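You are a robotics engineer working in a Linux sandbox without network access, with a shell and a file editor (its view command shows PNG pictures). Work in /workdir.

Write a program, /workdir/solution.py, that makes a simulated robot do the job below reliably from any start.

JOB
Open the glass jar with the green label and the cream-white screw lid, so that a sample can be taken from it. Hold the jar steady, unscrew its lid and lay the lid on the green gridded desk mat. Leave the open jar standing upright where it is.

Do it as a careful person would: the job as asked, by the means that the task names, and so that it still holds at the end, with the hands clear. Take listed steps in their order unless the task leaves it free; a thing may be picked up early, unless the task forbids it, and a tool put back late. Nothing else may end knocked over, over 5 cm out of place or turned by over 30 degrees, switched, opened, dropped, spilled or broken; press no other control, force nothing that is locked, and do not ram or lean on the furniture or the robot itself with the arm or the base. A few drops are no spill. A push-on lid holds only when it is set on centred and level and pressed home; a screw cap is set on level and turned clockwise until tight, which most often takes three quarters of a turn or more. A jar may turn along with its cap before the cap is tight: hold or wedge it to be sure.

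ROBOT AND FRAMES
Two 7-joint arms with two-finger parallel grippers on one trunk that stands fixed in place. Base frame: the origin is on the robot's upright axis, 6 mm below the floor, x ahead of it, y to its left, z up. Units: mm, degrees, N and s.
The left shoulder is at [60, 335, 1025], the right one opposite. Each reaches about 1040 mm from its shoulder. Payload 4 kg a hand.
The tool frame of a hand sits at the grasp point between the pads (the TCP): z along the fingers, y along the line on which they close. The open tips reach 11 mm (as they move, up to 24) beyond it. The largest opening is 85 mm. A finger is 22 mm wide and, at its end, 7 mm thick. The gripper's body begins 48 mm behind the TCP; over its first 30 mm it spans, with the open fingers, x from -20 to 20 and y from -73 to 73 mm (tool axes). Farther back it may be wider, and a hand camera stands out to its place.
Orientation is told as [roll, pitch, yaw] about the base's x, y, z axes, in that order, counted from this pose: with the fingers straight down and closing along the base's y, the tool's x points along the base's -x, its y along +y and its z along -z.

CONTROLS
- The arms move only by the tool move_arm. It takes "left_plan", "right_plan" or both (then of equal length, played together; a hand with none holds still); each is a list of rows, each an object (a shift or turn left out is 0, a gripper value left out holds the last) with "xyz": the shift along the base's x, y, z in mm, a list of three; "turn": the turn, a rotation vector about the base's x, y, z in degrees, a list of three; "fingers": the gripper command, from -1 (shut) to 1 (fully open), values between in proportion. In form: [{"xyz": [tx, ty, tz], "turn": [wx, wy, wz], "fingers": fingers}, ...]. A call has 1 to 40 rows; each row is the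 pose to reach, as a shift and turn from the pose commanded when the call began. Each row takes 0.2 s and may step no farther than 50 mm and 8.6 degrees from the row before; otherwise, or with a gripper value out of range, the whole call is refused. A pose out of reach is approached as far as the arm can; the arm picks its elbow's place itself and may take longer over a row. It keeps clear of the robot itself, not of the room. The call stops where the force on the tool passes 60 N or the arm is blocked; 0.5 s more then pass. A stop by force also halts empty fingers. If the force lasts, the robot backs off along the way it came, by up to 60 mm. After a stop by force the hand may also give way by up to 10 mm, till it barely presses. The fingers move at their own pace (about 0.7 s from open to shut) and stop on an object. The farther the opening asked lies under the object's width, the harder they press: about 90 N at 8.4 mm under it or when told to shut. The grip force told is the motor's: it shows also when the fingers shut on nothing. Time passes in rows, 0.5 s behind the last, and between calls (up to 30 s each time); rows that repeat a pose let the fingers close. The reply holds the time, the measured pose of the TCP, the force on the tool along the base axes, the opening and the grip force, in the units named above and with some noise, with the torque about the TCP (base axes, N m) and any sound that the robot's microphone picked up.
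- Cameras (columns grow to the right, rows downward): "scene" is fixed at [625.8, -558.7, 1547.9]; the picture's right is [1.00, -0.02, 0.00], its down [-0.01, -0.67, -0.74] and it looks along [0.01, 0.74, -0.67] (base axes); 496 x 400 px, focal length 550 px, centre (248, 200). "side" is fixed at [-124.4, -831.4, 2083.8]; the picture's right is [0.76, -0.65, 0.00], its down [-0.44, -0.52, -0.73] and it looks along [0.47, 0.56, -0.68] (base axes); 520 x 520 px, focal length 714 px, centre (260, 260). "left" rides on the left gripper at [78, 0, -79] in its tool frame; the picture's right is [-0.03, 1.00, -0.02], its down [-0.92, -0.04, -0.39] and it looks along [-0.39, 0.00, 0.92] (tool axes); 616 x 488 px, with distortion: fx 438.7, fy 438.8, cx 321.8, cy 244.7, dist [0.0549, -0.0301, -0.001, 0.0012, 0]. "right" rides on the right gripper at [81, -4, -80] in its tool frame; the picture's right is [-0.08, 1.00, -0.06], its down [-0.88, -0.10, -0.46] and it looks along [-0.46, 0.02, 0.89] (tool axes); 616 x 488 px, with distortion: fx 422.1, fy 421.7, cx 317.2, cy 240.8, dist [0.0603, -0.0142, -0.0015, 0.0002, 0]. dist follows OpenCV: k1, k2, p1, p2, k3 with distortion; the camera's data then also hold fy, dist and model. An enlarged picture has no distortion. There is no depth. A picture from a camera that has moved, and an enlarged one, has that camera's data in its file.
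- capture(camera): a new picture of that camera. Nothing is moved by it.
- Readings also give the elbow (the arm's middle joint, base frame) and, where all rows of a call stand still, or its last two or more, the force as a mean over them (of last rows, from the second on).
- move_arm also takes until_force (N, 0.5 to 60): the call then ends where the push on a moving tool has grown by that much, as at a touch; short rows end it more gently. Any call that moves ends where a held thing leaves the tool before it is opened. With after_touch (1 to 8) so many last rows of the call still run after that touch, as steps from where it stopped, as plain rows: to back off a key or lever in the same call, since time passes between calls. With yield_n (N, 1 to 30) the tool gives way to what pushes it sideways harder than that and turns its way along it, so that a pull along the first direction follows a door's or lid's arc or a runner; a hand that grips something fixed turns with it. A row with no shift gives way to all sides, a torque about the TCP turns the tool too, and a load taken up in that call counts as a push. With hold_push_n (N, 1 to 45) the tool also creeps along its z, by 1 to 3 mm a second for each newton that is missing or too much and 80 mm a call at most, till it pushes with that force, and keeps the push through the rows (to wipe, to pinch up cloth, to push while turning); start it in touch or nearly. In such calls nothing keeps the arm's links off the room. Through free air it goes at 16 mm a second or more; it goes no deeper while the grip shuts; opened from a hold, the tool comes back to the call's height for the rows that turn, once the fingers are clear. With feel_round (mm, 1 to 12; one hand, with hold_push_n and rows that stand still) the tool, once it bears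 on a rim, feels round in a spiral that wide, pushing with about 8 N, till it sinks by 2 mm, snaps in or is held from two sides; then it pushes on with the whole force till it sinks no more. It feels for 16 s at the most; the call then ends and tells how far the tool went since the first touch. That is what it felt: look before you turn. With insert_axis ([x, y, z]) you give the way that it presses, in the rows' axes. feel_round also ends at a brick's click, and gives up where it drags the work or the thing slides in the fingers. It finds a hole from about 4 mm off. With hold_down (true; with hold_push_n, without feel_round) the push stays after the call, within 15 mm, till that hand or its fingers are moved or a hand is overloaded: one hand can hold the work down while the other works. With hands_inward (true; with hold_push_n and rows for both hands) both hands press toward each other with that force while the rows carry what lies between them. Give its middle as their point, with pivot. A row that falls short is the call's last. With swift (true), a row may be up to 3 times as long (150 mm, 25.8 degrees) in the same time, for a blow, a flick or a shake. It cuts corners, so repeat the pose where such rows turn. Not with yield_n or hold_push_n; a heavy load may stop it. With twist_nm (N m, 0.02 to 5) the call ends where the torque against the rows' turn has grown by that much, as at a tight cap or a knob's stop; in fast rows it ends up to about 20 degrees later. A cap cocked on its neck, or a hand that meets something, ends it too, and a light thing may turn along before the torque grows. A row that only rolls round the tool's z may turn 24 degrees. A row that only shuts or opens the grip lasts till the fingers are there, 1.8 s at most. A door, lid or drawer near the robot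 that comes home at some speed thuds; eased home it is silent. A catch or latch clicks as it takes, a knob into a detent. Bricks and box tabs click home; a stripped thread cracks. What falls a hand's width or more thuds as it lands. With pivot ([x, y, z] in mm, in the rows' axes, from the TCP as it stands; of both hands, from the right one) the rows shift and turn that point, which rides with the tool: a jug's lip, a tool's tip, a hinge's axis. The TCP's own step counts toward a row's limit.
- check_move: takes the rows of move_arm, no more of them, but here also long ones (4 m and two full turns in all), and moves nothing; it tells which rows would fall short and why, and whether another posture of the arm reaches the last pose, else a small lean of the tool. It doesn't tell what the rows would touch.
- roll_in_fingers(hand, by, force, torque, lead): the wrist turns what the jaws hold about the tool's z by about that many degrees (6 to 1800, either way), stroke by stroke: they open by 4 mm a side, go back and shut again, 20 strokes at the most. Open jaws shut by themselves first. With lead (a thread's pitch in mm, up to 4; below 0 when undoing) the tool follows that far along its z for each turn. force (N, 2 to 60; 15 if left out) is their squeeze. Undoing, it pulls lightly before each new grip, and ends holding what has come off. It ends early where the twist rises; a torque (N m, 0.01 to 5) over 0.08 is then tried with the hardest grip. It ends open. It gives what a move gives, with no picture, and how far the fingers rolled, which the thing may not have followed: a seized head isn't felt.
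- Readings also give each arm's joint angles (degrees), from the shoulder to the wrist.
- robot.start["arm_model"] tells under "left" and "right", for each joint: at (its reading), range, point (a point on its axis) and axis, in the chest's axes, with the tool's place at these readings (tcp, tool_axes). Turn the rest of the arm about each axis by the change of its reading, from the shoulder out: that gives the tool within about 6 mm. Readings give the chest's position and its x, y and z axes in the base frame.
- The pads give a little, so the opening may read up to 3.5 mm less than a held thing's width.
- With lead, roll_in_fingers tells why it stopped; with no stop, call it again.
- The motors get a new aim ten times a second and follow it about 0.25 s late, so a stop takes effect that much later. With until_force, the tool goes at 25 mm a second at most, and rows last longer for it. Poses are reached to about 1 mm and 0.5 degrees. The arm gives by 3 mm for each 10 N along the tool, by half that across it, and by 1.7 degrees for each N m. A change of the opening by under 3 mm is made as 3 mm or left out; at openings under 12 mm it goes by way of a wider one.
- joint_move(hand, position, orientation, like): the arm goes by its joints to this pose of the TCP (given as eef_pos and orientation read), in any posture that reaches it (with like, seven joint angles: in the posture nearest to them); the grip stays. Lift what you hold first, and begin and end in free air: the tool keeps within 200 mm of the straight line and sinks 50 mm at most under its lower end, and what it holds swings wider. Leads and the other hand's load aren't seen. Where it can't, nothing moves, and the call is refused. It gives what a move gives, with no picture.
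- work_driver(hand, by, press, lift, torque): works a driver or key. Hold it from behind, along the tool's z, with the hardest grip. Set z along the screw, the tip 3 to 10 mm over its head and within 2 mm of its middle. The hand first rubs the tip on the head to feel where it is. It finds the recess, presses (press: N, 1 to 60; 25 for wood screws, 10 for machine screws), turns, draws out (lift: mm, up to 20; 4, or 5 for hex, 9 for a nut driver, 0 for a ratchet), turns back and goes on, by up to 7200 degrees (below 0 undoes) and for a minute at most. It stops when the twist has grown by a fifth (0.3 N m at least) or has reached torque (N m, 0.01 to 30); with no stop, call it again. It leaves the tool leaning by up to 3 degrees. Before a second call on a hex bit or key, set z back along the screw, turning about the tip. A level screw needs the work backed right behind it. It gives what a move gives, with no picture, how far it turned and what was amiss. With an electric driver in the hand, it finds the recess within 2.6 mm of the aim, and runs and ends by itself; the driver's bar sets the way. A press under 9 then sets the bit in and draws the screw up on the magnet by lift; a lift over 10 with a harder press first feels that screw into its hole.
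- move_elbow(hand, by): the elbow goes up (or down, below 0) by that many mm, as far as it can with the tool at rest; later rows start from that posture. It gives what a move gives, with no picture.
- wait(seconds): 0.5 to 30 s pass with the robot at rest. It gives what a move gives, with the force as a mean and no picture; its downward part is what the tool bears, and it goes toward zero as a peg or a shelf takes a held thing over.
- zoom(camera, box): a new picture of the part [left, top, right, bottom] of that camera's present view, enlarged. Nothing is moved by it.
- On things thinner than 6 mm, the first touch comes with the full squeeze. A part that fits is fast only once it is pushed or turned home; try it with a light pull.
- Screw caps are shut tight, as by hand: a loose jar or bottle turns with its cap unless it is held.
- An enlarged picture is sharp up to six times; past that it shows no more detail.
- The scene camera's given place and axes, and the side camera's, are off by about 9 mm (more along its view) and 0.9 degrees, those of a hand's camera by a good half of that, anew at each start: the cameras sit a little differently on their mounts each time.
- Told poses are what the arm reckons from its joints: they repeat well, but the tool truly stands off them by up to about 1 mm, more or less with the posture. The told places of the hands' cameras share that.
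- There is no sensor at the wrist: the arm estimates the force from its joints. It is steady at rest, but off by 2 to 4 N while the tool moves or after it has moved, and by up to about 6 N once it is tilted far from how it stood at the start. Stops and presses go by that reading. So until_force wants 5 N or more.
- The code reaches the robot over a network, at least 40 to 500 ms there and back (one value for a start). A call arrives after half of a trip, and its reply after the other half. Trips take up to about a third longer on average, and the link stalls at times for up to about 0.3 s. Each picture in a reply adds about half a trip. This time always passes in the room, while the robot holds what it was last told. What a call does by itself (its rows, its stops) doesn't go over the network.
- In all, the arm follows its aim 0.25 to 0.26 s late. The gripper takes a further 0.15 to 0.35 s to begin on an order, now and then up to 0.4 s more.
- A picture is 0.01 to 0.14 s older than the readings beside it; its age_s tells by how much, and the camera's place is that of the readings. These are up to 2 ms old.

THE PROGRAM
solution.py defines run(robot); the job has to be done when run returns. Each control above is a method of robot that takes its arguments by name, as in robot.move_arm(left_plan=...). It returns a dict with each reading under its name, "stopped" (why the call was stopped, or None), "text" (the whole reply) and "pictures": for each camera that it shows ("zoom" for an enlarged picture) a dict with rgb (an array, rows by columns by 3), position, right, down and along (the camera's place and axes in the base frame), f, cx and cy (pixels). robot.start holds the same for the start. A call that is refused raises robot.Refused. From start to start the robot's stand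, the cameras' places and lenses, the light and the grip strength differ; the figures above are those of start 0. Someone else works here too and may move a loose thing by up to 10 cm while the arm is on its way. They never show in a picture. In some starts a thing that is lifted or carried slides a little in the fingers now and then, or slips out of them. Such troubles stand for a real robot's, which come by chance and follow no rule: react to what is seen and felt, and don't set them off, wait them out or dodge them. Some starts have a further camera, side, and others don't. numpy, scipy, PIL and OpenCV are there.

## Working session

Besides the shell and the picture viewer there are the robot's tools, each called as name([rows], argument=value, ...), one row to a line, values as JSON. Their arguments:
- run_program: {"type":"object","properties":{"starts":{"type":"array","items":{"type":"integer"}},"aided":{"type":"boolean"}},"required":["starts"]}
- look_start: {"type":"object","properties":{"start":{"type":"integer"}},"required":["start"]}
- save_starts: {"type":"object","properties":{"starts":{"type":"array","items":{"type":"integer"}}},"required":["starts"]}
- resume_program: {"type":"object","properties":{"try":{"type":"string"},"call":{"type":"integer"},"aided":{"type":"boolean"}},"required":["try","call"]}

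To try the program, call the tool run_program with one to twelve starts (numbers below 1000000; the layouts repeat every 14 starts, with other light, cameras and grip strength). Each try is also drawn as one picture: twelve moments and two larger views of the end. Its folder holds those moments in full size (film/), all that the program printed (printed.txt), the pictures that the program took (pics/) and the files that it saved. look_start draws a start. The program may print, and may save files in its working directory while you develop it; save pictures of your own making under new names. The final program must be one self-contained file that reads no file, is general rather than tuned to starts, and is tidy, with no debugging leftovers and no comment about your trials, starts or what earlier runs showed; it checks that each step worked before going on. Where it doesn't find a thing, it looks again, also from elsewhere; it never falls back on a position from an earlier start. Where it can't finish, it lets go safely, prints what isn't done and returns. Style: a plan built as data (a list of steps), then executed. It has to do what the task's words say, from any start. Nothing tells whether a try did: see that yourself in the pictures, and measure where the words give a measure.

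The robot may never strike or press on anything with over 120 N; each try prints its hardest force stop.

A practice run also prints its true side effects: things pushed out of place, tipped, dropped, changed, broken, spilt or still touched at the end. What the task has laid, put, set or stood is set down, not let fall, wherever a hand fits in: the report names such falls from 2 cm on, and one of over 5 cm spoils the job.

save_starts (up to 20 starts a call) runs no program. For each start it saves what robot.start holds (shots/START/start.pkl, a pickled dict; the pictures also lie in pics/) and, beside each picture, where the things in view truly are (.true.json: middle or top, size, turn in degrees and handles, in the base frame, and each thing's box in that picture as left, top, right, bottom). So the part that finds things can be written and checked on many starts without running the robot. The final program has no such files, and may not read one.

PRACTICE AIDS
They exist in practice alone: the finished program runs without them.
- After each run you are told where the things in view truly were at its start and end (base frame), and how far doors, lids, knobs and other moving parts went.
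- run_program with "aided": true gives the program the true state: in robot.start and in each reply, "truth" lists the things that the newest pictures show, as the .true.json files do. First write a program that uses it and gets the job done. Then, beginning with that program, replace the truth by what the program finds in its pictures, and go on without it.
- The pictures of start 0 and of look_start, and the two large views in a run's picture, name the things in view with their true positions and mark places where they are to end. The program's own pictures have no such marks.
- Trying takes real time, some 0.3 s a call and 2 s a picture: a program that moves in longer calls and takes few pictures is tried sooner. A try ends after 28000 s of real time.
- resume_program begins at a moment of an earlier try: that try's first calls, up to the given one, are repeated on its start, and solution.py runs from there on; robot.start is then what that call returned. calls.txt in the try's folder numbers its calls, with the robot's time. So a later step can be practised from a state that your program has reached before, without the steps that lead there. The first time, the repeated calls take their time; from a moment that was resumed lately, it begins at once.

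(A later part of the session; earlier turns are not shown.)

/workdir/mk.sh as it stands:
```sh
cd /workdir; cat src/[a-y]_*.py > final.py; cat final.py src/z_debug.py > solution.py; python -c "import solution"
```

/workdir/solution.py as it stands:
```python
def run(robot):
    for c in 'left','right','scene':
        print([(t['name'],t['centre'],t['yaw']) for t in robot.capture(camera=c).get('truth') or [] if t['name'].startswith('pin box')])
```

```bash
cd /workdir && sh mk.sh && cp final.py solution.py && cp final.py final_v5.py && wc solution.py && sed -n 1,420p solution.py
```

```text
  976  5408 46413 solution.py
"""Open the jar with the green label and lay its lid on the green desk mat.

The right hand holds the glass, the left hand unscrews the lid stroke by stroke
and sets it down. Lengths are in mm, angles in degrees, forces in N.
"""
import itertools
from contextlib import suppress
from dataclasses import dataclass, replace
from functools import cached_property
from typing import Callable

import cv2
import numpy as np
from scipy import ndimage
from scipy.optimize import least_squares
from scipy.spatial import cKDTree
from scipy.spatial.transform import Rotation

UP = np.array([0.0, 0.0, 1.0])
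FINGERS_DOWN = np.diag([-1.0, 1.0, -1.0])


class Failure(Exception):
    """A step could not be completed."""


def ramp(value, low, high):
    """Rises from 0 at `low` to 1 at `high`."""
    return np.clip((value - low) / (high - low), 0, 1)


def level(heading):
    """Horizontal unit vector(s) for the heading(s)."""
    a = np.radians(heading)
    return np.stack([np.cos(a), np.sin(a), 0 * a], -1)


def bearing(vector):
    return np.degrees(np.arctan2(vector[..., 1], vector[..., 0]))


def grid(xs, ys, zs):
    return np.stack(np.meshgrid(xs, ys, zs, indexing="ij"), -1).astype(float)


# ---------------------------------------------------------------- pictures

class View:
    """A picture and the geometry of its camera.

    `errors` are those of the arm that carries the camera, shared by all its views;
    `leverage` tells how far each of them shifts and turns the camera in this one.
    """

    def __init__(self, picture, errors=np.zeros(6), leverage=np.eye(6)):
        self.rgb, self.errors, self.leverage = np.ascontiguousarray(picture["rgb"], np.uint8), errors, leverage
        self.told_position = np.array(picture["position"], float)
        self.told_axes = np.array([picture[k] for k in ("right", "down", "along")], float).T
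        self.focal = np.array([picture["f"], picture.get("fy", picture["f"])])
        self.centre = np.array([picture["cx"], picture["cy"]]) - 0.5
        self.distortion = np.array(picture.get("dist", np.zeros(5)), float)

    def pose(self):
        shift, turn = (self.leverage @ self.errors).reshape(2, 3)
        return self.told_position + shift, Rotation.from_rotvec(turn, degrees=True).as_matrix() @ self.told_axes

    def project(self, points):
        """Pixels of points in the base frame."""
        position, axes = self.pose()
        local = (points - position) @ axes
        depth = np.maximum(local[..., 2], 1)
        x, y = np.clip(local[..., 0] / depth, -1.2, 1.2), np.clip(local[..., 1] / depth, -1.2, 1.2)
        k1, k2, p1, p2, k3 = self.distortion
        r2 = x * x + y * y
        gain = 1 + r2 * (k1 + r2 * (k2 + r2 * k3)) + 2 * (p1 * y + p2 * x)
        return np.stack([x * gain + p2 * r2, y * gain + p1 * r2], -1) * self.focal + self.centre

    def sample(self, image, points):
        """Values of a one-channel image at points in the base frame, 0 outside the picture."""
        return lookup(image, self.project(points))

    @cached_property
    def colour(self):
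        """Red, green and blue planes, scaled so that the picture's whites are 1."""
        rgb = self.rgb.astype(np.float32) + 1
        palest = rgb[rgb.min(-1) >= np.percentile(rgb.min(-1), 97)]
        white = np.median(palest, 0)
        tint = np.clip(white / white.mean(), 0.88, 1.12)
        return np.moveaxis(rgb / tint / max(white.mean(), 140), -1, 0)

    @cached_property
    def pale(self):
        return self.colour.min(0)

    @cached_property
    def white(self):
        return ramp(self.pale, 0.45, 0.7) * ramp(self.pale / self.colour.max(0), 0.68, 0.82)

    @cached_property
    def label_green(self):
        r, g, b = self.colour
        return ramp((g - np.maximum(r, b)) / (g + 0.05), 0.2, 0.33)

    @cached_property
    def mat_green(self):
        r, g, b = self.colour
        return ramp((g - r) / (g + 0.1), 0.15, 0.3) * ramp((b - r) / (abs(g - r) + 0.02), 0.25, 0.45) * (g > b)

    @cached_property
    def wood(self):
        r, g, b = self.colour
        return ramp((r - g) / (r + 0.15), 0.08, 0.16) * ramp((r - b) / (r + 0.15), 0.14, 0.24)

    @cached_property
    def mat_lines(self):
        fine, coarse = (ndimage.gaussian_filter(self.colour.mean(0), blur) for blur in (0.8, 2.5))
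        return (fine - coarse) * (ndimage.gaussian_filter(self.mat_green, 3) > 0.7)

    @cached_property
    def features(self):
        """Rays (camera axes) and descriptors of distinctive spots."""
        sift = cv2.SIFT_create(1500, contrastThreshold=0.02, enable_precise_upscale=True)
        spots, described = sift.detectAndCompute(cv2.cvtColor(self.rgb, cv2.COLOR_RGB2GRAY), None)
        if len(spots) < 2:
            return np.empty((0, 3)), None
        flat = (np.array([s.pt for s in spots]) - self.centre) / self.focal
        flat = cv2.undistortPoints(flat[:, None], np.eye(3), self.distortion)[:, 0]
        return np.c_[flat, np.ones(len(flat))], np.sqrt(described / described.sum(1, keepdims=True))


def lookup(image, pixels):
    return ndimage.map_coordinates(image, [pixels[..., 1], pixels[..., 0]], order=1, output=np.float32)


def ray_miss(a, b, rays_a, rays_b):
    """By how many pixels matched rays of two views fail to meet."""
    (from_a, axes_a), (from_b, axes_b) = a.pose(), b.pose()
    line_a = np.cross(from_b - from_a, rays_b @ axes_b.T) @ axes_a
    line_b = np.cross(from_b - from_a, rays_a @ axes_a.T) @ axes_b
    return a.focal[0] * (rays_a * line_a).sum(1) / np.linalg.norm(np.c_[line_a[:, :2], line_b[:, :2]], axis=1)


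def calibrate(views, errors, usual):
    """Adjusts each arm's `errors` in place, within about the `usual` sizes, so that the views agree on shared spots."""
    pairs = []
    for a, b in itertools.combinations(views, 2):
        (rays_a, described_a), (rays_b, described_b) = a.features, b.features
        if not len(rays_a) or not len(rays_b) or np.linalg.norm(a.told_position - b.told_position) < 30:
            continue
        matches = [m for m, second in cv2.BFMatcher().knnMatch(described_a, described_b, k=2)
                   if m.distance < 0.8 * second.distance]
        rays_a, rays_b = rays_a[[m.queryIdx for m in matches]], rays_b[[m.trainIdx for m in matches]]
        moved = np.linalg.norm(rays_a - rays_b, axis=1) > 0.01  # the fingers ride with the camera
        good = moved & (abs(ray_miss(a, b, rays_a, rays_b)) < 20)
        if good.sum() >= 8:
            pairs.append((a, b, rays_a[good], rays_b[good]))
    spread = np.tile(usual, len(errors))

    def residuals(guess, tolerance):
        errors.flat = guess
        misses = [ray_miss(*pair) / tolerance for pair in pairs]
        return np.concatenate([guess / spread] + [np.sign(m) * np.sqrt(np.log1p(m * m) * min(1, 40 / len(m)))
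                                                  for m in misses])

    for tolerance in (6, 3, 1.5, 0.7):
        errors.flat = least_squares(residuals, errors.flatten(), x_scale=spread, ftol=1e-4, args=(tolerance,)).x


# ---------------------------------------------------------------- finding the jar and its lid

USUAL_LID_RADIUS, USUAL_LID_HEIGHT, USUAL_JAR_HEIGHT = 35.0, 17.0, 130.0  # first guesses, measured later


@dataclass
class Cylinder:
    """An upright cylinder, placed by the middle of its top."""
    x: float
    y: float
    z: float
    radius: float
    height: float

    @property
    def top(self):
        return np.array([self.x, self.y, self.z])

    def rim(self, headings, down, inset):
        """Points `inset` inside the wall, the share `down` of the way from top to foot."""
        return self.top + (self.radius - inset) * level(headings) - np.multiply.outer(down * self.height, UP)


def jar_likeness(view, tops, radius):
    """How much each place looks like the middle of a white lid over a green label."""
    inside = [view.sample(view.white, tops + 0.65 * radius * way) for way in level(np.arange(0, 360, 60))]
    around = [view.sample(view.white, tops + 1.6 * radius * way) for way in level(np.arange(0, 360, 45))]
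    facing = bearing(view.told_position - tops)
    label = [view.sample(view.label_green, tops + 1.15 * radius * level(facing + side) - depth * radius * UP)
             for side in (-50, -25, 0, 25, 50) for depth in (1.9, 2.3, 2.7)]
    lid = (view.sample(view.white, tops) > 0.5) * np.mean(inside, 0) ** 3 * (1 - np.mean(around, 0))
    return lid * ramp(np.mean(label, 0), 0, 0.45)


def lid_likeness(view, tops, radius):
    """How much each place looks like the middle of a loose lid, either way up: a disc paler than what is round it."""
    facing, steps = bearing(view.told_position - tops), []
    for side in range(-170, 180, 20):
        way, wall = level(facing + side), USUAL_LID_HEIGHT * (abs(side) < 90)
        inside, outside = tops + 0.8 * radius * way, tops + 1.2 * radius * way - wall * UP
        steps.append(ramp(view.sample(view.pale, inside) - view.sample(view.pale, outside), 0.04, 0.25))
    return np.mean(steps, 0) ** 6


def search(views, places, likeness, radius, slack):
    """Places on a grid that the views favour, best first, with their votes (at most 1 a view).

    Each view may be off by `slack` cells.
    """
    votes = 0
    for view in views:
        score = np.zeros(places.shape[:-1])
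        bright = view.sample(view.pale, places) > 0.35
        score[bright] = likeness(view, places[bright], radius)
        votes = votes + 0.75 * np.sqrt(ndimage.maximum_filter(score, 2 * slack + 1)) + 0.25 * score
    while True:
        best = places[np.unravel_index(votes.argmax(), votes.shape)]
        yield best, votes.max()
        votes[np.linalg.norm(places - best, axis=-1) < 1.3 * radius] = 0


def lid_outline(lid, eye):
    """A lid's silhouette with its rounded edges, as counter-clockwise runs of rim points."""
    facing, half = facing_arc(lid, eye)
    runs = [(facing + np.arange(half, 360 - half, 6), 0.06, 0.6), (facing + np.arange(-half, half, 6), 0.96, 0.2)]
    return [run for run in runs if len(run[0]) > 2]


def body_outline(body, eye):
    """The flanks and the rounded foot of a jar, as counter-clockwise runs of rim points."""
    facing, half = facing_arc(body, eye)
    flank = np.linspace(0.4, 0.85, 16)
    return [(facing - half, flank, -0.6), (facing + half, flank[::-1], -0.6),
            (facing + np.linspace(-50, 50, 16), 0.97, 1.2)]


def facing_arc(cylinder, eye):
    """Middle and half width of the side of a cylinder that is seen from `eye`."""
    toward = eye - cylinder.top
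    return bearing(toward), np.degrees(np.arccos(cylinder.radius / max(np.hypot(*toward[:2]), cylinder.radius)))


def edge_profiles(view, shape, outline, free, offsets):
    """Edge strength across each outline point, and how the point moves with each free parameter."""
    eye, axes = view.pose()

    def trace(cylinder):
        return [view.project(cylinder.rim(*run)) for run in outline(shape, eye)]

    pixels = np.vstack(trace(shape))
    outward = np.vstack([np.gradient(run, axis=0) for run in trace(shape)])[:, ::-1] * [-1, 1]
    outward /= np.linalg.norm(outward, axis=1, keepdims=True) + 1e-9
    scale = view.focal[0] / max((shape.top - eye) @ axes[:, 2], 50)
    across = pixels[:, None] + outward[:, None] * offsets[:, None] * scale
    shown = ((across > 0) & (across < np.array(view.rgb.shape[1::-1]) - 1)).all((1, 2))
    blur = 0.8 / scale / (offsets[1] - offsets[0])
    brightness = lookup(view.pale if outline is lid_outline else view.colour.mean(0), across)
    fall = -2.5 * blur * ndimage.gaussian_filter1d(brightness, blur, order=1, mode="nearest")
    local_peak = ndimage.maximum_filter1d(fall, int(8 * blur) | 1)
    strength = np.maximum(fall / (np.maximum(local_peak, 0) + 0.03), 0) ** 2
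    nudged = [np.vstack(trace(replace(shape, **{name: getattr(shape, name) + 1}))) for name in free]
    motion = np.stack([((n - pixels) * outward).sum(1) / scale for n in nudged], 1)
    return strength[shown], motion[shown]


def fit_outline(views, shape, outline, **free):
    """Fits the named parameters, each within the given leeway, to light-on-dark edges.

    Returns the fitted shape and the share of its outline that lies on an edge.
    """
    random = np.random.default_rng(0)
    leeway, step, support = np.array(list(free.values()), float), 0.2, 0.0
    for narrowing in (1, 0.6, 0.35, 0.2, 0.1, 0.05):
        span = 1.5 * leeway.max() * narrowing + 3
        offsets = np.arange(-span, span, step)
        strength, motion = map(np.vstack, zip(*[edge_profiles(v, shape, outline, free, offsets) for v in views]))
        if len(strength) < 15:
            continue
        eased = ndimage.maximum_filter1d(strength, int(0.2 * leeway.max() * narrowing / step) | 1)
        changes = random.uniform(-1, 1, (6000, len(free))) * leeway * narrowing
        changes[0] = 0
        columns = np.clip((changes @ motion.T + span) / step + 0.5, 0, len(offsets) - 1).astype(int)
        rows = np.arange(len(strength))
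        best = eased[rows, columns].sum(1).argmax()
        shape = replace(shape, **{name: getattr(shape, name) + change for name, change in zip(free, changes[best])})
        support = np.mean(ndimage.maximum_filter1d(strength, 11)[rows, columns[best]] > 0.35)
    return shape, support


def measure_lid(views, near):
    """Place and size of the lid whose top is roughly at `near`, and the support for them."""
    fits = []
    for rise in 0, 15, 30:
        rough = Cylinder(*near + rise * UP, USUAL_LID_RADIUS, USUAL_LID_HEIGHT)
        lid, _ = fit_outline(views, rough, lid_outline, x=20, y=20, z=22, radius=4)
        fits.append(fit_outline(views, lid, lid_outline, x=5, y=5, z=7, radius=3, height=3))
    return max(fits, key=lambda fit: fit[1])


# ---------------------------------------------------------------- the desk

class Desk:
    """A plan view of the desk round the jar: where the mat lies bare and where things stand."""
    CELL, HALF = 1.5, 330

    def __init__(self, views, jar):
        near = np.arange(-200, 200, 2)
        self.z = max(jar.z - jar.height + np.arange(-30, 8, 1.5),
                     key=lambda z: self.grid_agreement(views, grid(jar.x + near, jar.y + near, [z])))
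        self.corner = jar.top[:2] - self.HALF
        span = np.arange(0, 2 * self.HALF, self.CELL)
        self.places = grid(self.corner[0] + span, self.corner[1] + span, [self.z])[:, :, 0]

        green = np.array([view.sample(view.mat_green, self.places) > 0.5 for view in views])
        sure = ndimage.binary_opening(ndimage.binary_closing(green.sum(0) >= 2), iterations=2)
        if sure.sum() * self.CELL ** 2 < 3000:
            raise Failure("the green mat was not found")
        self.mat = ndimage.binary_closing(ndimage.binary_dilation(sure, iterations=25, mask=green.any(0)))

        # Heading of the mat's long side, from left to right.
        slope = np.gradient(ndimage.gaussian_filter(sure.astype(float), 3))
        side = np.degrees(np.angle(((slope[0] + 1j * slope[1]) ** 4).sum())) / 4
        side = max(side, side + 90, key=lambda heading: np.std(self.places[sure] @ level(heading)))
        self.rightward = (side + 160) % 180 - 160

        along = self.places @ level(self.rightward + np.array([0, 90])).T
        low, high = np.percentile(along[sure], [0.5, 99.5], axis=0)
        self.far_edge = high[1]
        covered = ((along > low + 4) & (along < high - 4)).all(-1) & ~self.mat
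        wood = np.mean([view.sample(view.wood, self.places) for view in views], 0)
        self.clutter = np.where(covered, 1, (1 - wood) * ~ndimage.binary_dilation(self.mat, iterations=3))
        self.room = self.CELL * (ndimage.distance_transform_edt(~ndimage.binary_opening(self.clutter > 0.6)) - 0.5)

    @staticmethod
    def grid_agreement(views, places):
        lines = [view.sample(view.mat_lines, places) for view in views]
        return sum((a * b).sum() for a, b in itertools.combinations(lines, 2))

    def at(self, plan, points):
        return lookup(plan, (points[..., 1::-1] - self.corner[::-1]) / self.CELL)

    def share_on_mat(self, radius):
        """For each place, the share of a disc there that lies on bare mat."""
        offsets = np.arange(-(radius // self.CELL), radius // self.CELL + 1) * self.CELL
        disc = np.hypot(*np.meshgrid(offsets, offsets)) <= radius
        return cv2.filter2D(self.mat.astype(np.float32), -1, disc / disc.sum())

    def crowding(self, hand):
        """A cost for hand points that hang low over things of unknown height, or reach behind the mat."""
        lowness = ramp(hand[:, 2] - self.z, 75, 35) ** 2
        behind = ramp(hand @ level(self.rightward + 90) - self.far_edge, 0, 15)
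        return (lowness * (self.at(self.clutter, hand) + 0.1 * (1 - self.at(self.mat, hand))) + behind).sum()


# ---------------------------------------------------------------- the arms

OPEN = 85.0           # widest opening
HAND_LENGTH = 310.0   # wrist to grasp point
WRIST_REACH = 721.0   # shoulder to wrist, with the elbow still a little bent
USUAL_ERRORS = [4] * 3 + [0.4] * 3 + [0.05] * 7   # shift and turn of the camera on its bracket, offsets of the joints


def tool_axes(heading, dip, roll=180):
    """Fingers pointing along `heading`, `dip` below the horizontal; the default roll puts the camera on top."""
    aim = Rotation.from_euler("ZY", [heading, dip - 90], degrees=True).as_matrix()
    return aim @ FINGERS_DOWN @ Rotation.from_euler("z", roll, degrees=True).as_matrix()


def tip_length(opening):
    """How far the fingertips reach beyond the grasp point."""
    return 11 + 0.37 * (OPEN - opening)


def box_points(*sides):
    return grid(*[np.linspace(a, b, int(abs(b - a) / 6) + 2) for a, b in sides]).reshape(-1, 3)


class Arm:
    """One arm with its gripper and camera. A pose is a pair of grasp point and tool axes."""

    def __init__(self, robot, side, readings, errors):
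        self.robot, self.side, self.readings, self.errors = robot, side, readings, errors
        self.outward = 1 if side == "left" else -1
        self.shoulder = np.array([60.0, 335.0 * self.outward, 1025.0])
        self.point, self.axes = self.measured()
        self.camera = (self.look().told_position - self.point) @ self.axes

    def measured(self):
        turn = Rotation.from_euler("xyz", self.readings[f"{self.side}_orientation"], degrees=True)
        return np.array(self.readings[f"{self.side}_eef_pos"], float), turn.as_matrix() @ FINGERS_DOWN

    @property
    def opening(self):
        return self.readings[f"{self.side}_width"]

    @property
    def squeeze(self):
        return self.readings[f"{self.side}_grip_force"]

    def holds(self, width):
        """Whether the fingers press on something about that wide."""
        return self.squeeze > 4 and -8 < self.opening - width < 4

    def keeps(self, width, bite):
        """Whether that thing is still held; a grip that has gone slack is first closed to `bite` under its width."""
        if not self.holds(width):
            self.grip(width - bite)
        return self.holds(width)

    def look(self):
        picture = self.robot.capture(camera=self.side)["pictures"][self.side]
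        return View(picture, self.errors, self.leverage(np.array(picture["position"])))
```

```bash
cd /workdir && sed -n 420,976p solution.py
```

```text
        return View(picture, self.errors, self.leverage(np.array(picture["position"])))

    def leverage(self, eye):
        """How the camera at `eye` shifts and turns with each of the arm's errors, in the present posture."""
        model, angles = self.robot.start["arm_model"][self.side], self.readings[f"{self.side}_joint angles"]
        origin, link = np.array(self.readings["chest position"]), np.array(self.readings["chest axes"]).T
        columns = [np.kron(np.eye(2), self.measured()[1])]
        for point, axis, at, angle in zip(np.array(model["point"]), np.array(model["axis"]), model["at"], angles):
            columns.append(np.r_[np.cross(np.radians(link @ axis), eye - origin - link @ point), link @ axis])
            turn = Rotation.from_rotvec(axis * (angle - at), degrees=True).as_matrix()
            origin, link = origin + link @ (point - turn @ point), link @ turn
        return np.column_stack(columns)

    def heading_to(self, point):
        return bearing(point - self.shoulder)

    def reaches(self, point, axes):
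        return np.linalg.norm(point - HAND_LENGTH * axes[:, 2] - self.shoulder) <= WRIST_REACH

    def shape(self, opening):
        """Points that fill the hand, in tool axes."""
        half, tip = opening / 2, tip_length(opening)
        finger = np.vstack([box_points((-11, 11), (half, half + 7), (tip - 8, tip)),
                            box_points((-11, 11), (half, half + 13), (tip - 37, tip - 8)),
                            box_points((-14, 14), (half, half + 31), (tip - 54, tip - 42)),
                            box_points((-14, 14), (50, max(68, half + 27)), (-90, tip - 54)),
                            box_points((-19, 19), (13, half + 12), (-75, tip - 38))])
        return np.vstack([finger, finger * [1, -1, 1],
                          box_points((-15, 15), (-42, 42), (-98, -48)),                     # palm
                          box_points((-34, 34), (-34, 34), (-200, -98)),                    # body
                          box_points((-55, -30), (-20, 20), (-118, -82)),                   # connector
                          box_points((30, 78), (-46, 46), (-165, -138)),                    # bracket
                          box_points((-16, 18), (-13, 13), (-32, -1)) + self.camera])

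    def command(self, rows, **options):
        """Plays the rows; tells whether they ran to their end."""
        reply = self.robot.move_arm(**{f"{self.side}_plan": rows}, **options)
        self.readings.update(reply)
        if reply["stopped"] or any(f"{self.side} hand out of reach" in key for key in reply):
            self.point, self.axes = self.measured()
            return False
        return True

    def path(self, poses, pace, turn_pace):
        """Straight lines through the poses, in steps no longer than the paces."""
        path = []
        for (start, start_axes), (end, end_axes) in zip([(self.point, self.axes), *poses], poses):
            turn = Rotation.from_matrix(end_axes @ start_axes.T).as_rotvec(degrees=True)
            count = int(max(np.linalg.norm(end - start) / pace, np.linalg.norm(turn) / turn_pace)) + 1
            path += [(start + t * (end - start), Rotation.from_rotvec(t * turn, degrees=True).as_matrix() @ start_axes)
                     for t in np.arange(1, count + 1) / count]
        return path

    def try_move(self, *poses, pace=30, turn_pace=7, **options):
        """Goes through the poses; tells whether it arrived."""
        path = self.path(poses, pace, turn_pace)
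        for first in range(0, len(path), 40):
            part = path[first:first + 40]
            rows = [{"xyz": (point - self.point).tolist(),
                     "turn": Rotation.from_matrix(axes @ self.axes.T).as_rotvec(degrees=True).tolist()}
                    for point, axes in part]
            if not self.command(rows, **options):
                return False
            self.point, self.axes = part[-1]
        return True

    def move(self, *poses, **options):
        if not self.try_move(*poses, **options) and np.linalg.norm(self.point - poses[-1][0]) > 3:
            raise Failure(f"the {self.side} hand could not get to its place")

    def travel(self, *poses, **options):
        """A longer move through free air, in legs, so that the elbow never swings out toward the furniture."""
        for leg in self.path(poses, 120, 12):
            self.move(leg, **options)
            self.raise_elbow()

    def raise_elbow(self):
        sideways = level(self.heading_to(self.point - HAND_LENGTH * self.axes[:, 2]) + 90 * self.outward)
        if (self.readings[f"{self.side}_elbow"] - self.shoulder) @ sideways > 35:
            self.readings.update(self.robot.move_elbow(hand=self.side, by=150))

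    def shift(self, by, **options):
        return self.try_move((self.point + by, self.axes), **options)

    def settle(self):
        """Takes out what the free hand stands off its commanded place."""
        error = self.point - self.measured()[0]
        if 0.7 < np.linalg.norm(error) < 30:
            self.command([{"xyz": error.tolist()}])

    def grip(self, opening):
        self.command([{"fingers": float(np.clip(2 * opening / OPEN - 1, -1, 1))}])


# ---------------------------------------------------------------- the job

HOLD_DIP = 12        # the holding hand comes in nearly level, which keeps its camera off the lid
TURN_DIP = 15        # so does the turning hand, which keeps its wrist bent and its elbow in
GUARD = 12           # push at which an approach is broken off
TOUCH = 6            # push that counts as a touch
FIRM = 12            # squeeze that carries the lid safely
LIGHT_BITE = 3.5     # how far under a thing's width the fingers are sent, for a light squeeze,
FIRM_BITE = 7        # a firm one,
FULL_BITE = 11       # and the full one, with no spare travel that could push a slipping thing away
PULL = 18            # pull that lifts an unscrewed lid off the neck
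LIFT = 24            # takes the lid clear of the jar's neck
THREAD_PITCH = 5.0   # rise of the lid in a turn, roughly


class Job:
    def __init__(self, robot):
        self.robot = robot
        self.errors = np.zeros((2, len(USUAL_ERRORS)))
        readings = dict(robot.start)
        self.turner = Arm(robot, "left", readings, self.errors[0])
        self.holder = Arm(robot, "right", readings, self.errors[1])
        self.arms = self.turner, self.holder
        self.clear_height = np.clip(max(arm.point[2] for arm in self.arms), 1100, 1180)
        self.views = []
        self.lid = self.lid_width = self.jar = self.desk = None
        self.jar_gripped = self.lid_loose = self.lid_lifted = False

    # Looking

    def look(self, *arms):
        views = [arm.look() for arm in arms]
        self.views += views
        return views

    def lookout(self, arm, heading=0, dip=65, roll=0):
        return np.array([540, 150 * arm.outward, self.clear_height]), tool_axes(heading, dip, roll)

    def slant_view(self, arm, swing, dip, distance):
        axes = tool_axes(arm.heading_to(self.jar.top) + swing, dip)
        return self.jar.top - distance * axes[:, 2], axes

    def survey(self, swing=0):
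        """Pictures of the jar and its surroundings from both hands, which stay well clear of it."""
        heading = self.turner.heading_to(self.jar.top) + swing
        poses = [(self.jar.top - 140 * level(heading) + 120 * UP, tool_axes(heading, 55)),
                 self.slant_view(self.holder, 25 + swing, 35, 180)]
        for arm, pose in zip(self.arms, poses):
            with suppress(Failure):   # a hand that falls short of its place still gives a good picture
                arm.travel(pose)
        return self.look(*self.arms)

    def find_jar(self):
        """Finds the jar roughly, from high over the desk."""
        places = grid(np.arange(450, 1150, 8), np.arange(-500, 500, 8), np.arange(720, 1120, 8))
        self.look(*self.arms)
        for heading, dip in (0, 62), (-15, 55), (15, 55):
            for arm in self.arms:
                arm.move(self.lookout(arm, heading - 8 * arm.outward, dip))
            views = self.look(*self.arms) + [View(self.robot.capture(camera="scene")["pictures"]["scene"])]
            top, votes = next(search(views, places, jar_likeness, USUAL_LID_RADIUS, slack=2))
            if votes > 1.4:
                self.jar = Cylinder(*top + 10 * UP, USUAL_LID_RADIUS, USUAL_JAR_HEIGHT)
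                return
        raise Failure("no jar with a green label and a white lid was seen")

    def turn_cameras_up(self):
        """Rolls both hands half round, with pictures on the way for the calibration."""
        for arm in self.arms:
            for roll in 60, 120, 180:
                arm.move(self.lookout(arm, roll=-roll * arm.outward), turn_pace=8.4)
                self.look(arm)

    def measure(self):
        """Measures lid, jar and desk from close by."""
        around = np.arange(-140, 141, 4)
        for swing in 0, 10, 20:
            self.turner.move(self.slant_view(self.turner, 15 - swing, 42, 200))
            views = self.look(self.turner) + self.survey(swing)
            calibrate(self.views[-18:], self.errors, USUAL_ERRORS)
            places = self.jar.top + grid(around, around, around[20:-20])
            top, votes = next(search(views, places, jar_likeness, USUAL_LID_RADIUS, slack=1))
            lid, support = measure_lid(views, top)
            if votes > 1.4 and support > 0.72:
                rough = replace(lid, radius=1.17 * lid.radius, height=USUAL_JAR_HEIGHT)
                self.lid, self.jar = lid, fit_outline(views, rough, body_outline, radius=4, height=30)[0]
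                self.desk = Desk(views, self.jar)
                return
        raise Failure("the jar could not be measured")

    def follow_jar(self):
        """Looks whether the jar still stands where it stood; returns by how much it has moved."""
        views, around = self.look(*self.arms), np.arange(-150, 151, 3)
        lid, support = fit_outline(views, self.lid, lid_outline, x=5, y=5)
        if support < 0.65:
            top, votes = next(search(views, lid.top + grid(around, around, [0]), jar_likeness, lid.radius, slack=1))
            lid, support = fit_outline(views, replace(lid, x=top[0], y=top[1]), lid_outline, x=15, y=15)
            if votes < 0.6 or support < 0.6:
                raise Failure("the jar has gone from view")
        return self.move_with_lid(lid)

    def move_with_lid(self, lid):
        """Notes that the jar has moved as the lid on it has; returns how far that is."""
        shift = lid.top - self.lid.top
        self.lid, self.jar = lid, replace(self.jar, x=self.jar.x + shift[0], y=self.jar.y + shift[1])
        return np.linalg.norm(shift)

    # Holding the jar

    @property
    def jar_width(self):
        """As far as the hand can span it."""
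        return min(2 * self.jar.radius, OPEN)

    def hold_pose(self, back=0, up=0):
        """Round the glass, from as far to the right as the arm reaches, which leaves room for the other hand.

        A jar wider than the hand opens is seated between the fingertips, as deep as it goes.
        """
        short = tip_length(self.jar_width) + np.interp(self.jar.radius, [41, 42, 43, 46], [-5, -1, 5.5, 13])
        middle = self.jar.top - 0.4 * self.jar.height * UP
        for heading in self.holder.heading_to(middle) + np.arange(39, -1, -1):
            point, axes = middle - short * level(heading), tool_axes(heading, HOLD_DIP)
            if self.holder.reaches(point, axes):
                return point - back * level(heading) + up * UP, axes
        raise Failure("the jar is out of reach")

    def hold_jar(self):
        arm = self.holder
        for back, up in (130, 100), (60, 35):
            arm.travel(self.hold_pose(back, up))
            if self.follow_jar() > 8:
                raise Failure("the jar has been moved")
        arm.move(self.hold_pose(back=30), until_force=GUARD)
        arm.settle()
        arm.try_move(self.hold_pose(), pace=4, until_force=TOUCH)
        self.jar_gripped = True
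        arm.grip(self.jar_width - FULL_BITE)
        if not arm.holds(self.jar_width):
            raise Failure("the hand did not close on the jar")

    def release_jar(self):
        arm = self.holder
        if self.jar_gripped:
            arm.grip(OPEN)
            self.jar_gripped = False
        if arm.point[2] < self.jar.z + 20:
            backward = -level(bearing(arm.axes[:, 2]))
            arm.move((arm.point + 30 * backward + 5 * UP, arm.axes),
                     (self.jar.top + 140 * backward + 60 * UP, arm.axes), pace=15)

    # Unscrewing

    @property
    def lid_opening(self):
        return min(2 * self.lid.radius + 11, OPEN)

    def keeps_lid(self):
        return self.turner.keeps(self.lid_width, FIRM_BITE)

    def lid_pose(self, heading, dip, tips_above=0.0):
        """Pads on both sides of the lid, their lowest corners `tips_above` its lower edge."""
        sine, cosine = np.sin(np.radians(dip)), np.cos(np.radians(dip))
        height = tip_length(2 * self.lid.radius) * sine + 11 * cosine + tips_above - self.lid.height
        return self.lid.top + height * UP - 3 * level(heading), tool_axes(heading, dip)

    def free_headings(self, dip, rise):
        """Headings at which the lid on the jar can be taken and raised, clear of the other hand and the desk's back."""
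        point, axes = self.holder.measured()
        other = cKDTree(point + self.holder.shape(self.holder.opening) @ axes.T)
        hand, straight = self.turner.shape(self.lid_opening), self.turner.heading_to(self.lid.top)
        headings = []
        for heading in np.arange(max(self.desk.rightward - 3, straight - 35), straight + 10):
            point, axes = self.lid_pose(heading, dip)
            points = [point + height * UP for height in np.linspace(0, rise, 3)]
            if any(other.query(p + hand @ axes.T, distance_upper_bound=4)[0].min() < 4 for p in points):
                break
            if all(self.turner.reaches(p, axes) for p in points):
                headings.append(heading)
        return headings

    def refit_lid(self):
        """Measures the lid on the jar anew; tells whether it is there."""
        lid, support = fit_outline(self.look(*self.arms), self.lid, lid_outline, x=7, y=7, z=5)
        if support > 0.45:
            self.move_with_lid(lid)
        return support > 0.45

    def grip_lid(self, hard):
        """Turning takes the full squeeze, which also tells the lid's width; for carrying, a part of it will do."""
        arm = self.turner
        arm.settle()
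        for opening in [0] if hard else [self.lid_width - LIGHT_BITE, self.lid_width - FIRM_BITE]:
            arm.grip(opening)
            if arm.holds(2 * self.lid.radius) and arm.squeeze > FIRM:
                break
        else:
            raise Failure("the hand did not close on the lid")
        if hard:
            self.lid_width = arm.opening

    def pull_lid(self, by, **options):
        """Raises the hand with the lid; returns how far it has parted from the hand that holds the jar."""
        before = self.turner.measured()[0] - self.holder.measured()[0]
        self.turner.shift(by * UP, **options)
        return (self.turner.measured()[0] - self.holder.measured()[0] - before)[2]

    def lid_gives(self):
        """Pulls lightly on the lid: while it is on its thread, it keeps the hands together."""
        pull = 6
        gives = self.pull_lid(pull, pace=3) > pull / 2
        if gives:
            self.turner.grip(self.lid_width - LIGHT_BITE)   # so that the lid can find its seat again
        self.turner.shift(-pull * UP, pace=3)
        return gives

    def stroke(self, first, last):
        """Swings the lid round its axis from one heading to the other, and the open hand back."""
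        arm = self.turner
        self.grip_lid(hard=True)
        self.lid.z += THREAD_PITCH * (last - first) / 360
        if not self.lid_loose:
            arm.move(self.lid_pose(last, TURN_DIP), turn_pace=5)
            self.lid_loose = self.lid_gives()
        elif not arm.try_move(self.lid_pose(last, TURN_DIP), turn_pace=5, twist_nm=1.5):
            arm.move(self.lid_pose(first, TURN_DIP), turn_pace=5)   # brings back the jar, which has turned along
            raise Failure("the lid jams on the neck")
        arm.grip(self.lid_opening)
        arm.travel(self.lid_pose(first, TURN_DIP), turn_pace=4)

    def unscrew_lid(self):
        """Turns the lid counter-clockwise, stroke by stroke, until it can be lifted off."""
        arm, dip = self.turner, TURN_DIP
        headings = self.free_headings(dip, 12)
        if len(headings) < 8:
            raise Failure("there is no room to turn the lid")
        first, last = max(headings[0], headings[-1] - 38), headings[-1]
        arm.travel((self.lid.top + 90 * UP - 50 * level(last), tool_axes(last, dip)), self.lid_pose(first, dip, 45))
        if not self.refit_lid():
            raise Failure("the lid is not where it should be")
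        arm.grip(self.lid_opening)
        arm.move(self.lid_pose(first, dip, 30), self.lid_pose(first, dip), until_force=GUARD)
        for _ in range(int(900 / (last - first))):
            if not self.holder.keeps(self.jar_width, FULL_BITE):
                raise Failure("the jar is slipping from the holding hand")
            if self.lid_loose and self.lift_lid():
                return
            self.stroke(first, last)
        raise Failure("the lid does not come off")

    def lift_lid(self):
        """Takes the loose lid as steeply as the arm can, so that the hand will clear the desk, and lifts it."""
        arm, turning = self.turner, (self.turner.point, self.turner.axes)
        self.refit_lid()
        for dip in range(60, 19, -2):
            headings = self.free_headings(dip, LIFT + 4)
            if len(headings) >= 3:
                break
        else:
            raise Failure("there is no room to lift the lid")
        pose = self.lid_pose(headings[-3], dip, 2.5)
        arm.move(pose, turn_pace=5)
        arm.raise_elbow()
        self.grip_lid(hard=False)
        parted, held = self.pull_lid(LIFT, pace=2, until_force=PULL), self.keeps_lid()
        if parted > LIFT - 5 or not held:
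            self.lid.z += LIFT
            self.lid_lifted = held
            return True
        arm.move(pose, pace=3)
        arm.grip(self.lid_opening)
        arm.travel(turning)
        return False

    # Laying the lid down

    def clears_jar(self, points):
        beside = points[points[:, 2] < self.jar.z + 8] - self.jar.top
        return (np.hypot(beside[:, 0], beside[:, 1]) > self.jar.radius + 5).all()

    def choose_spot(self):
        """The place and pose that put most of the held lid on bare mat, with the hand clear of things nearby."""
        arm, desk, lid = self.turner, self.desk, self.lid
        share = desk.share_on_mat(lid.radius) * (desk.room > lid.radius + 2.5)
        worth = share + 0.002 * np.minimum(desk.room - lid.radius, 10)
        peaks = (share > 0.52) & (worth > ndimage.maximum_filter(worth, 5) - 0.002)
        hand, best = arm.shape(self.lid_opening), (-np.inf, None, None)
        for heading in desk.rightward + np.arange(0, 70, 6):
            turn = Rotation.from_euler("z", heading - bearing(arm.axes[:, 2]), degrees=True).as_matrix()
            axes, offset = turn @ arm.axes, turn @ (arm.point - lid.top) + lid.height * UP
            for place, value in zip(desk.places[peaks], worth[peaks]):
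                if value > best[0] and arm.reaches(place + offset, axes):
                    points = place + offset + hand @ axes.T
                    value -= 0.002 * desk.crowding(points) + 0.0005 * abs(heading - arm.heading_to(place))
                    if value > best[0] and self.clears_jar(points):
                        best = value, place, (place + offset, axes)
        if best[1] is None:
            raise Failure("there is no free spot on the mat within reach")
        return best[1:]

    def check_grip(self):
        if not self.keeps_lid():
            raise Failure("the lid has slipped from the hand")

    def touch_down(self, point, axes):
        """Lowers the held lid until it bears on something; returns how far above `point` that is."""
        if self.turner.try_move((point + 14 * UP, axes), pace=4, until_force=TOUCH):
            if self.turner.try_move((point - 12 * UP, axes), pace=1, until_force=TOUCH):
                raise Failure("the lid met nothing to lie on")
        return self.turner.point[2] - point[2]

    def lay_lid(self):
        arm, hover = self.turner, 30
        if not self.lid_lifted:
            self.fetch_lid()
        self.check_grip()
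        spot, (point, axes) = self.choose_spot()
        start = arm.point
        self.lid = replace(self.lid, x=spot[0], y=spot[1], z=spot[2] + self.lid.height + hover)
        arm.travel((np.r_[point[:2], start[2]], axes), pace=15, turn_pace=5)
        arm.move((point + hover * UP, axes), until_force=GUARD)
        self.release_jar()
        arm.settle()

        # The lid may have slid along the pads on the way.
        forward = level(bearing(axes[:, 2]))
        seen, support = fit_outline(self.look(*self.arms), self.lid, lid_outline, x=10, y=10, z=8)
        if support > 0.7:
            slid = seen.top - self.lid.top
            point = point - (slid @ forward) * forward - slid[2] * UP

        # If it stops too high, its rim has caught on the edge of what lies next to the spot.
        for back in 0, 3, 6, 1:
            self.check_grip()
            gap = self.touch_down(point - back * forward, axes)
            if gap < 5:
                break
        if gap > 15:
            raise Failure("the lid could not be set down")
        self.let_go_of_lid()
        self.lid = self.find_lid()
        on_mat = self.desk.at(self.desk.share_on_mat(self.lid.radius), self.lid.top[None])[0]
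        if on_mat < 0.5 or self.lid.z - self.lid.height > self.desk.z + 5:
            raise Failure("the lid does not lie flat on the mat")

    def let_go_of_lid(self):
        arm = self.turner
        if arm.opening < self.lid_opening - 3:
            arm.grip(self.lid_opening)
        self.lid_lifted = False
        if arm.point[2] < self.jar.z + 45:
            arm.shift((self.jar.z + 50 - arm.point[2]) * UP, pace=12)

    def find_lid(self):
        """Finds the lid lying on the desk, or fallen back onto the jar."""
        around, resting = np.arange(-300, 301, 3), self.desk.z + self.lid.height
        places = grid(self.jar.x + around, self.jar.y + around, [resting, resting + 9, self.jar.z + 10])
        views = []
        for swing in 0, -15, 12:
            views += self.survey(swing)
            fits = [(None, 0)]
            for top, _ in itertools.islice(search(views, places, lid_likeness, self.lid.radius, slack=0), 6):
                seeing = [view for view in views if self.clears_jar(np.linspace(view.told_position, top, 60))]
                if len(seeing) >= 2:
                    rough = Cylinder(*top, self.lid.radius, self.lid.height)
                    fits.append(fit_outline(seeing, rough, lid_outline, x=10, y=10, z=10))
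            lid, support = max(fits, key=lambda fit: fit[1])
            if support > 0.72:
                return lid
        if support > 0.5 and self.on_jar(lid):   # a lid that sits askew on the neck fits less well
            return lid
        raise Failure("the lid is nowhere to be seen")

    def on_jar(self, lid):
        return np.linalg.norm(lid.top - self.jar.top) < lid.radius

    def fetch_lid(self):
        """Takes the lid up again from where it has come to lie."""
        self.withdraw()
        self.lid = self.find_lid()
        if self.on_jar(self.lid):
            self.hold_jar()
            self.unscrew_lid()
        else:
            self.pick_up_lid()

    def pick_up_lid(self):
        """Lifts the lid off the desk, and above the jar unless it lies well to the left of it."""
        arm, desk = self.turner, self.desk
        aside = (self.jar.top - self.lid.top) @ level(desk.rightward) > self.jar.radius + self.lid.radius
        rise = 40 if aside else self.jar.z + LIFT - self.lid.z
        hand, straight, options = arm.shape(self.lid_opening), arm.heading_to(self.lid.top), []
        for dip, heading in itertools.product(range(70, 34, -5), np.arange(desk.rightward - 10, straight + 20, 5)):
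            point, axes = self.lid_pose(heading, dip, 2.5)
            points = point + hand @ axes.T
            if arm.reaches(point, axes) and arm.reaches(point + rise * UP, axes) and self.clears_jar(points):
                options.append((desk.crowding(points) + abs(dip - 58) + 0.2 * abs(heading - straight), point, axes))
        if not options:
            raise Failure("the lid lies out of reach")
        _, point, axes = min(options, key=lambda option: option[0])
        backward = -level(bearing(axes[:, 2]))
        arm.travel((np.r_[point[:2], self.jar.z + 45] + 40 * backward, axes))
        arm.move((point + rise * UP, axes), until_force=GUARD)
        arm.try_move((point, axes), pace=4, until_force=TOUCH)
        self.grip_lid(hard=False)
        self.lid_lifted = True
        self.lid.z += rise
        arm.move((arm.point + rise * UP, axes), pace=10)

    def check_jar(self):
        """The jar stands upright where it stood."""
        for swing in 0, 15:
            if fit_outline(self.survey(swing), self.jar, body_outline, x=12, y=12)[1] > 0.7:
                return
        raise Failure("the jar is not seen standing in its place")

    # Ways out

    def withdraw(self):
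        """Lets go of lid and jar; a lid that hangs in the hand is first lowered onto what is under it."""
        if self.desk is None:
            return
        if self.lid_lifted and self.keeps_lid():
            self.turner.shift((self.desk.z + 10 - self.turner.point[2]) * UP, pace=2, until_force=TOUCH)
        self.let_go_of_lid()
        self.release_jar()


@dataclass
class Step:
    name: str
    action: Callable[[Job], None]
    retry_from: str = ""   # the step to take up again if this one fails


PLAN = [
    Step("find the jar", Job.find_jar),
    Step("turn the hand cameras up", Job.turn_cameras_up),
    Step("measure jar and mat", Job.measure, retry_from="measure jar and mat"),
    Step("hold the jar steady", Job.hold_jar, retry_from="measure jar and mat"),
    Step("unscrew the lid", Job.unscrew_lid, retry_from="measure jar and mat"),
    Step("lay the lid on the mat", Job.lay_lid, retry_from="lay the lid on the mat"),
    Step("see that the jar stands in its place", Job.check_jar),
]


def run(robot):
    job, names = Job(robot), [step.name for step in PLAN]
    number, retries = 0, 6
    while number < len(PLAN):
        step = PLAN[number]
        try:
            step.action(job)
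            number += 1
        except (Failure, robot.Refused) as trouble:
            print(f"Could not {step.name}: {trouble}.")
            with suppress(Failure, robot.Refused):
                job.withdraw()
            if not (step.retry_from and retries):
                print(f"Not done: {'; '.join(names[number:])}.")
                return
            number, retries = names.index(step.retry_from), retries - 1
    print("Done: the jar stands open and its lid lies on the mat.")
```

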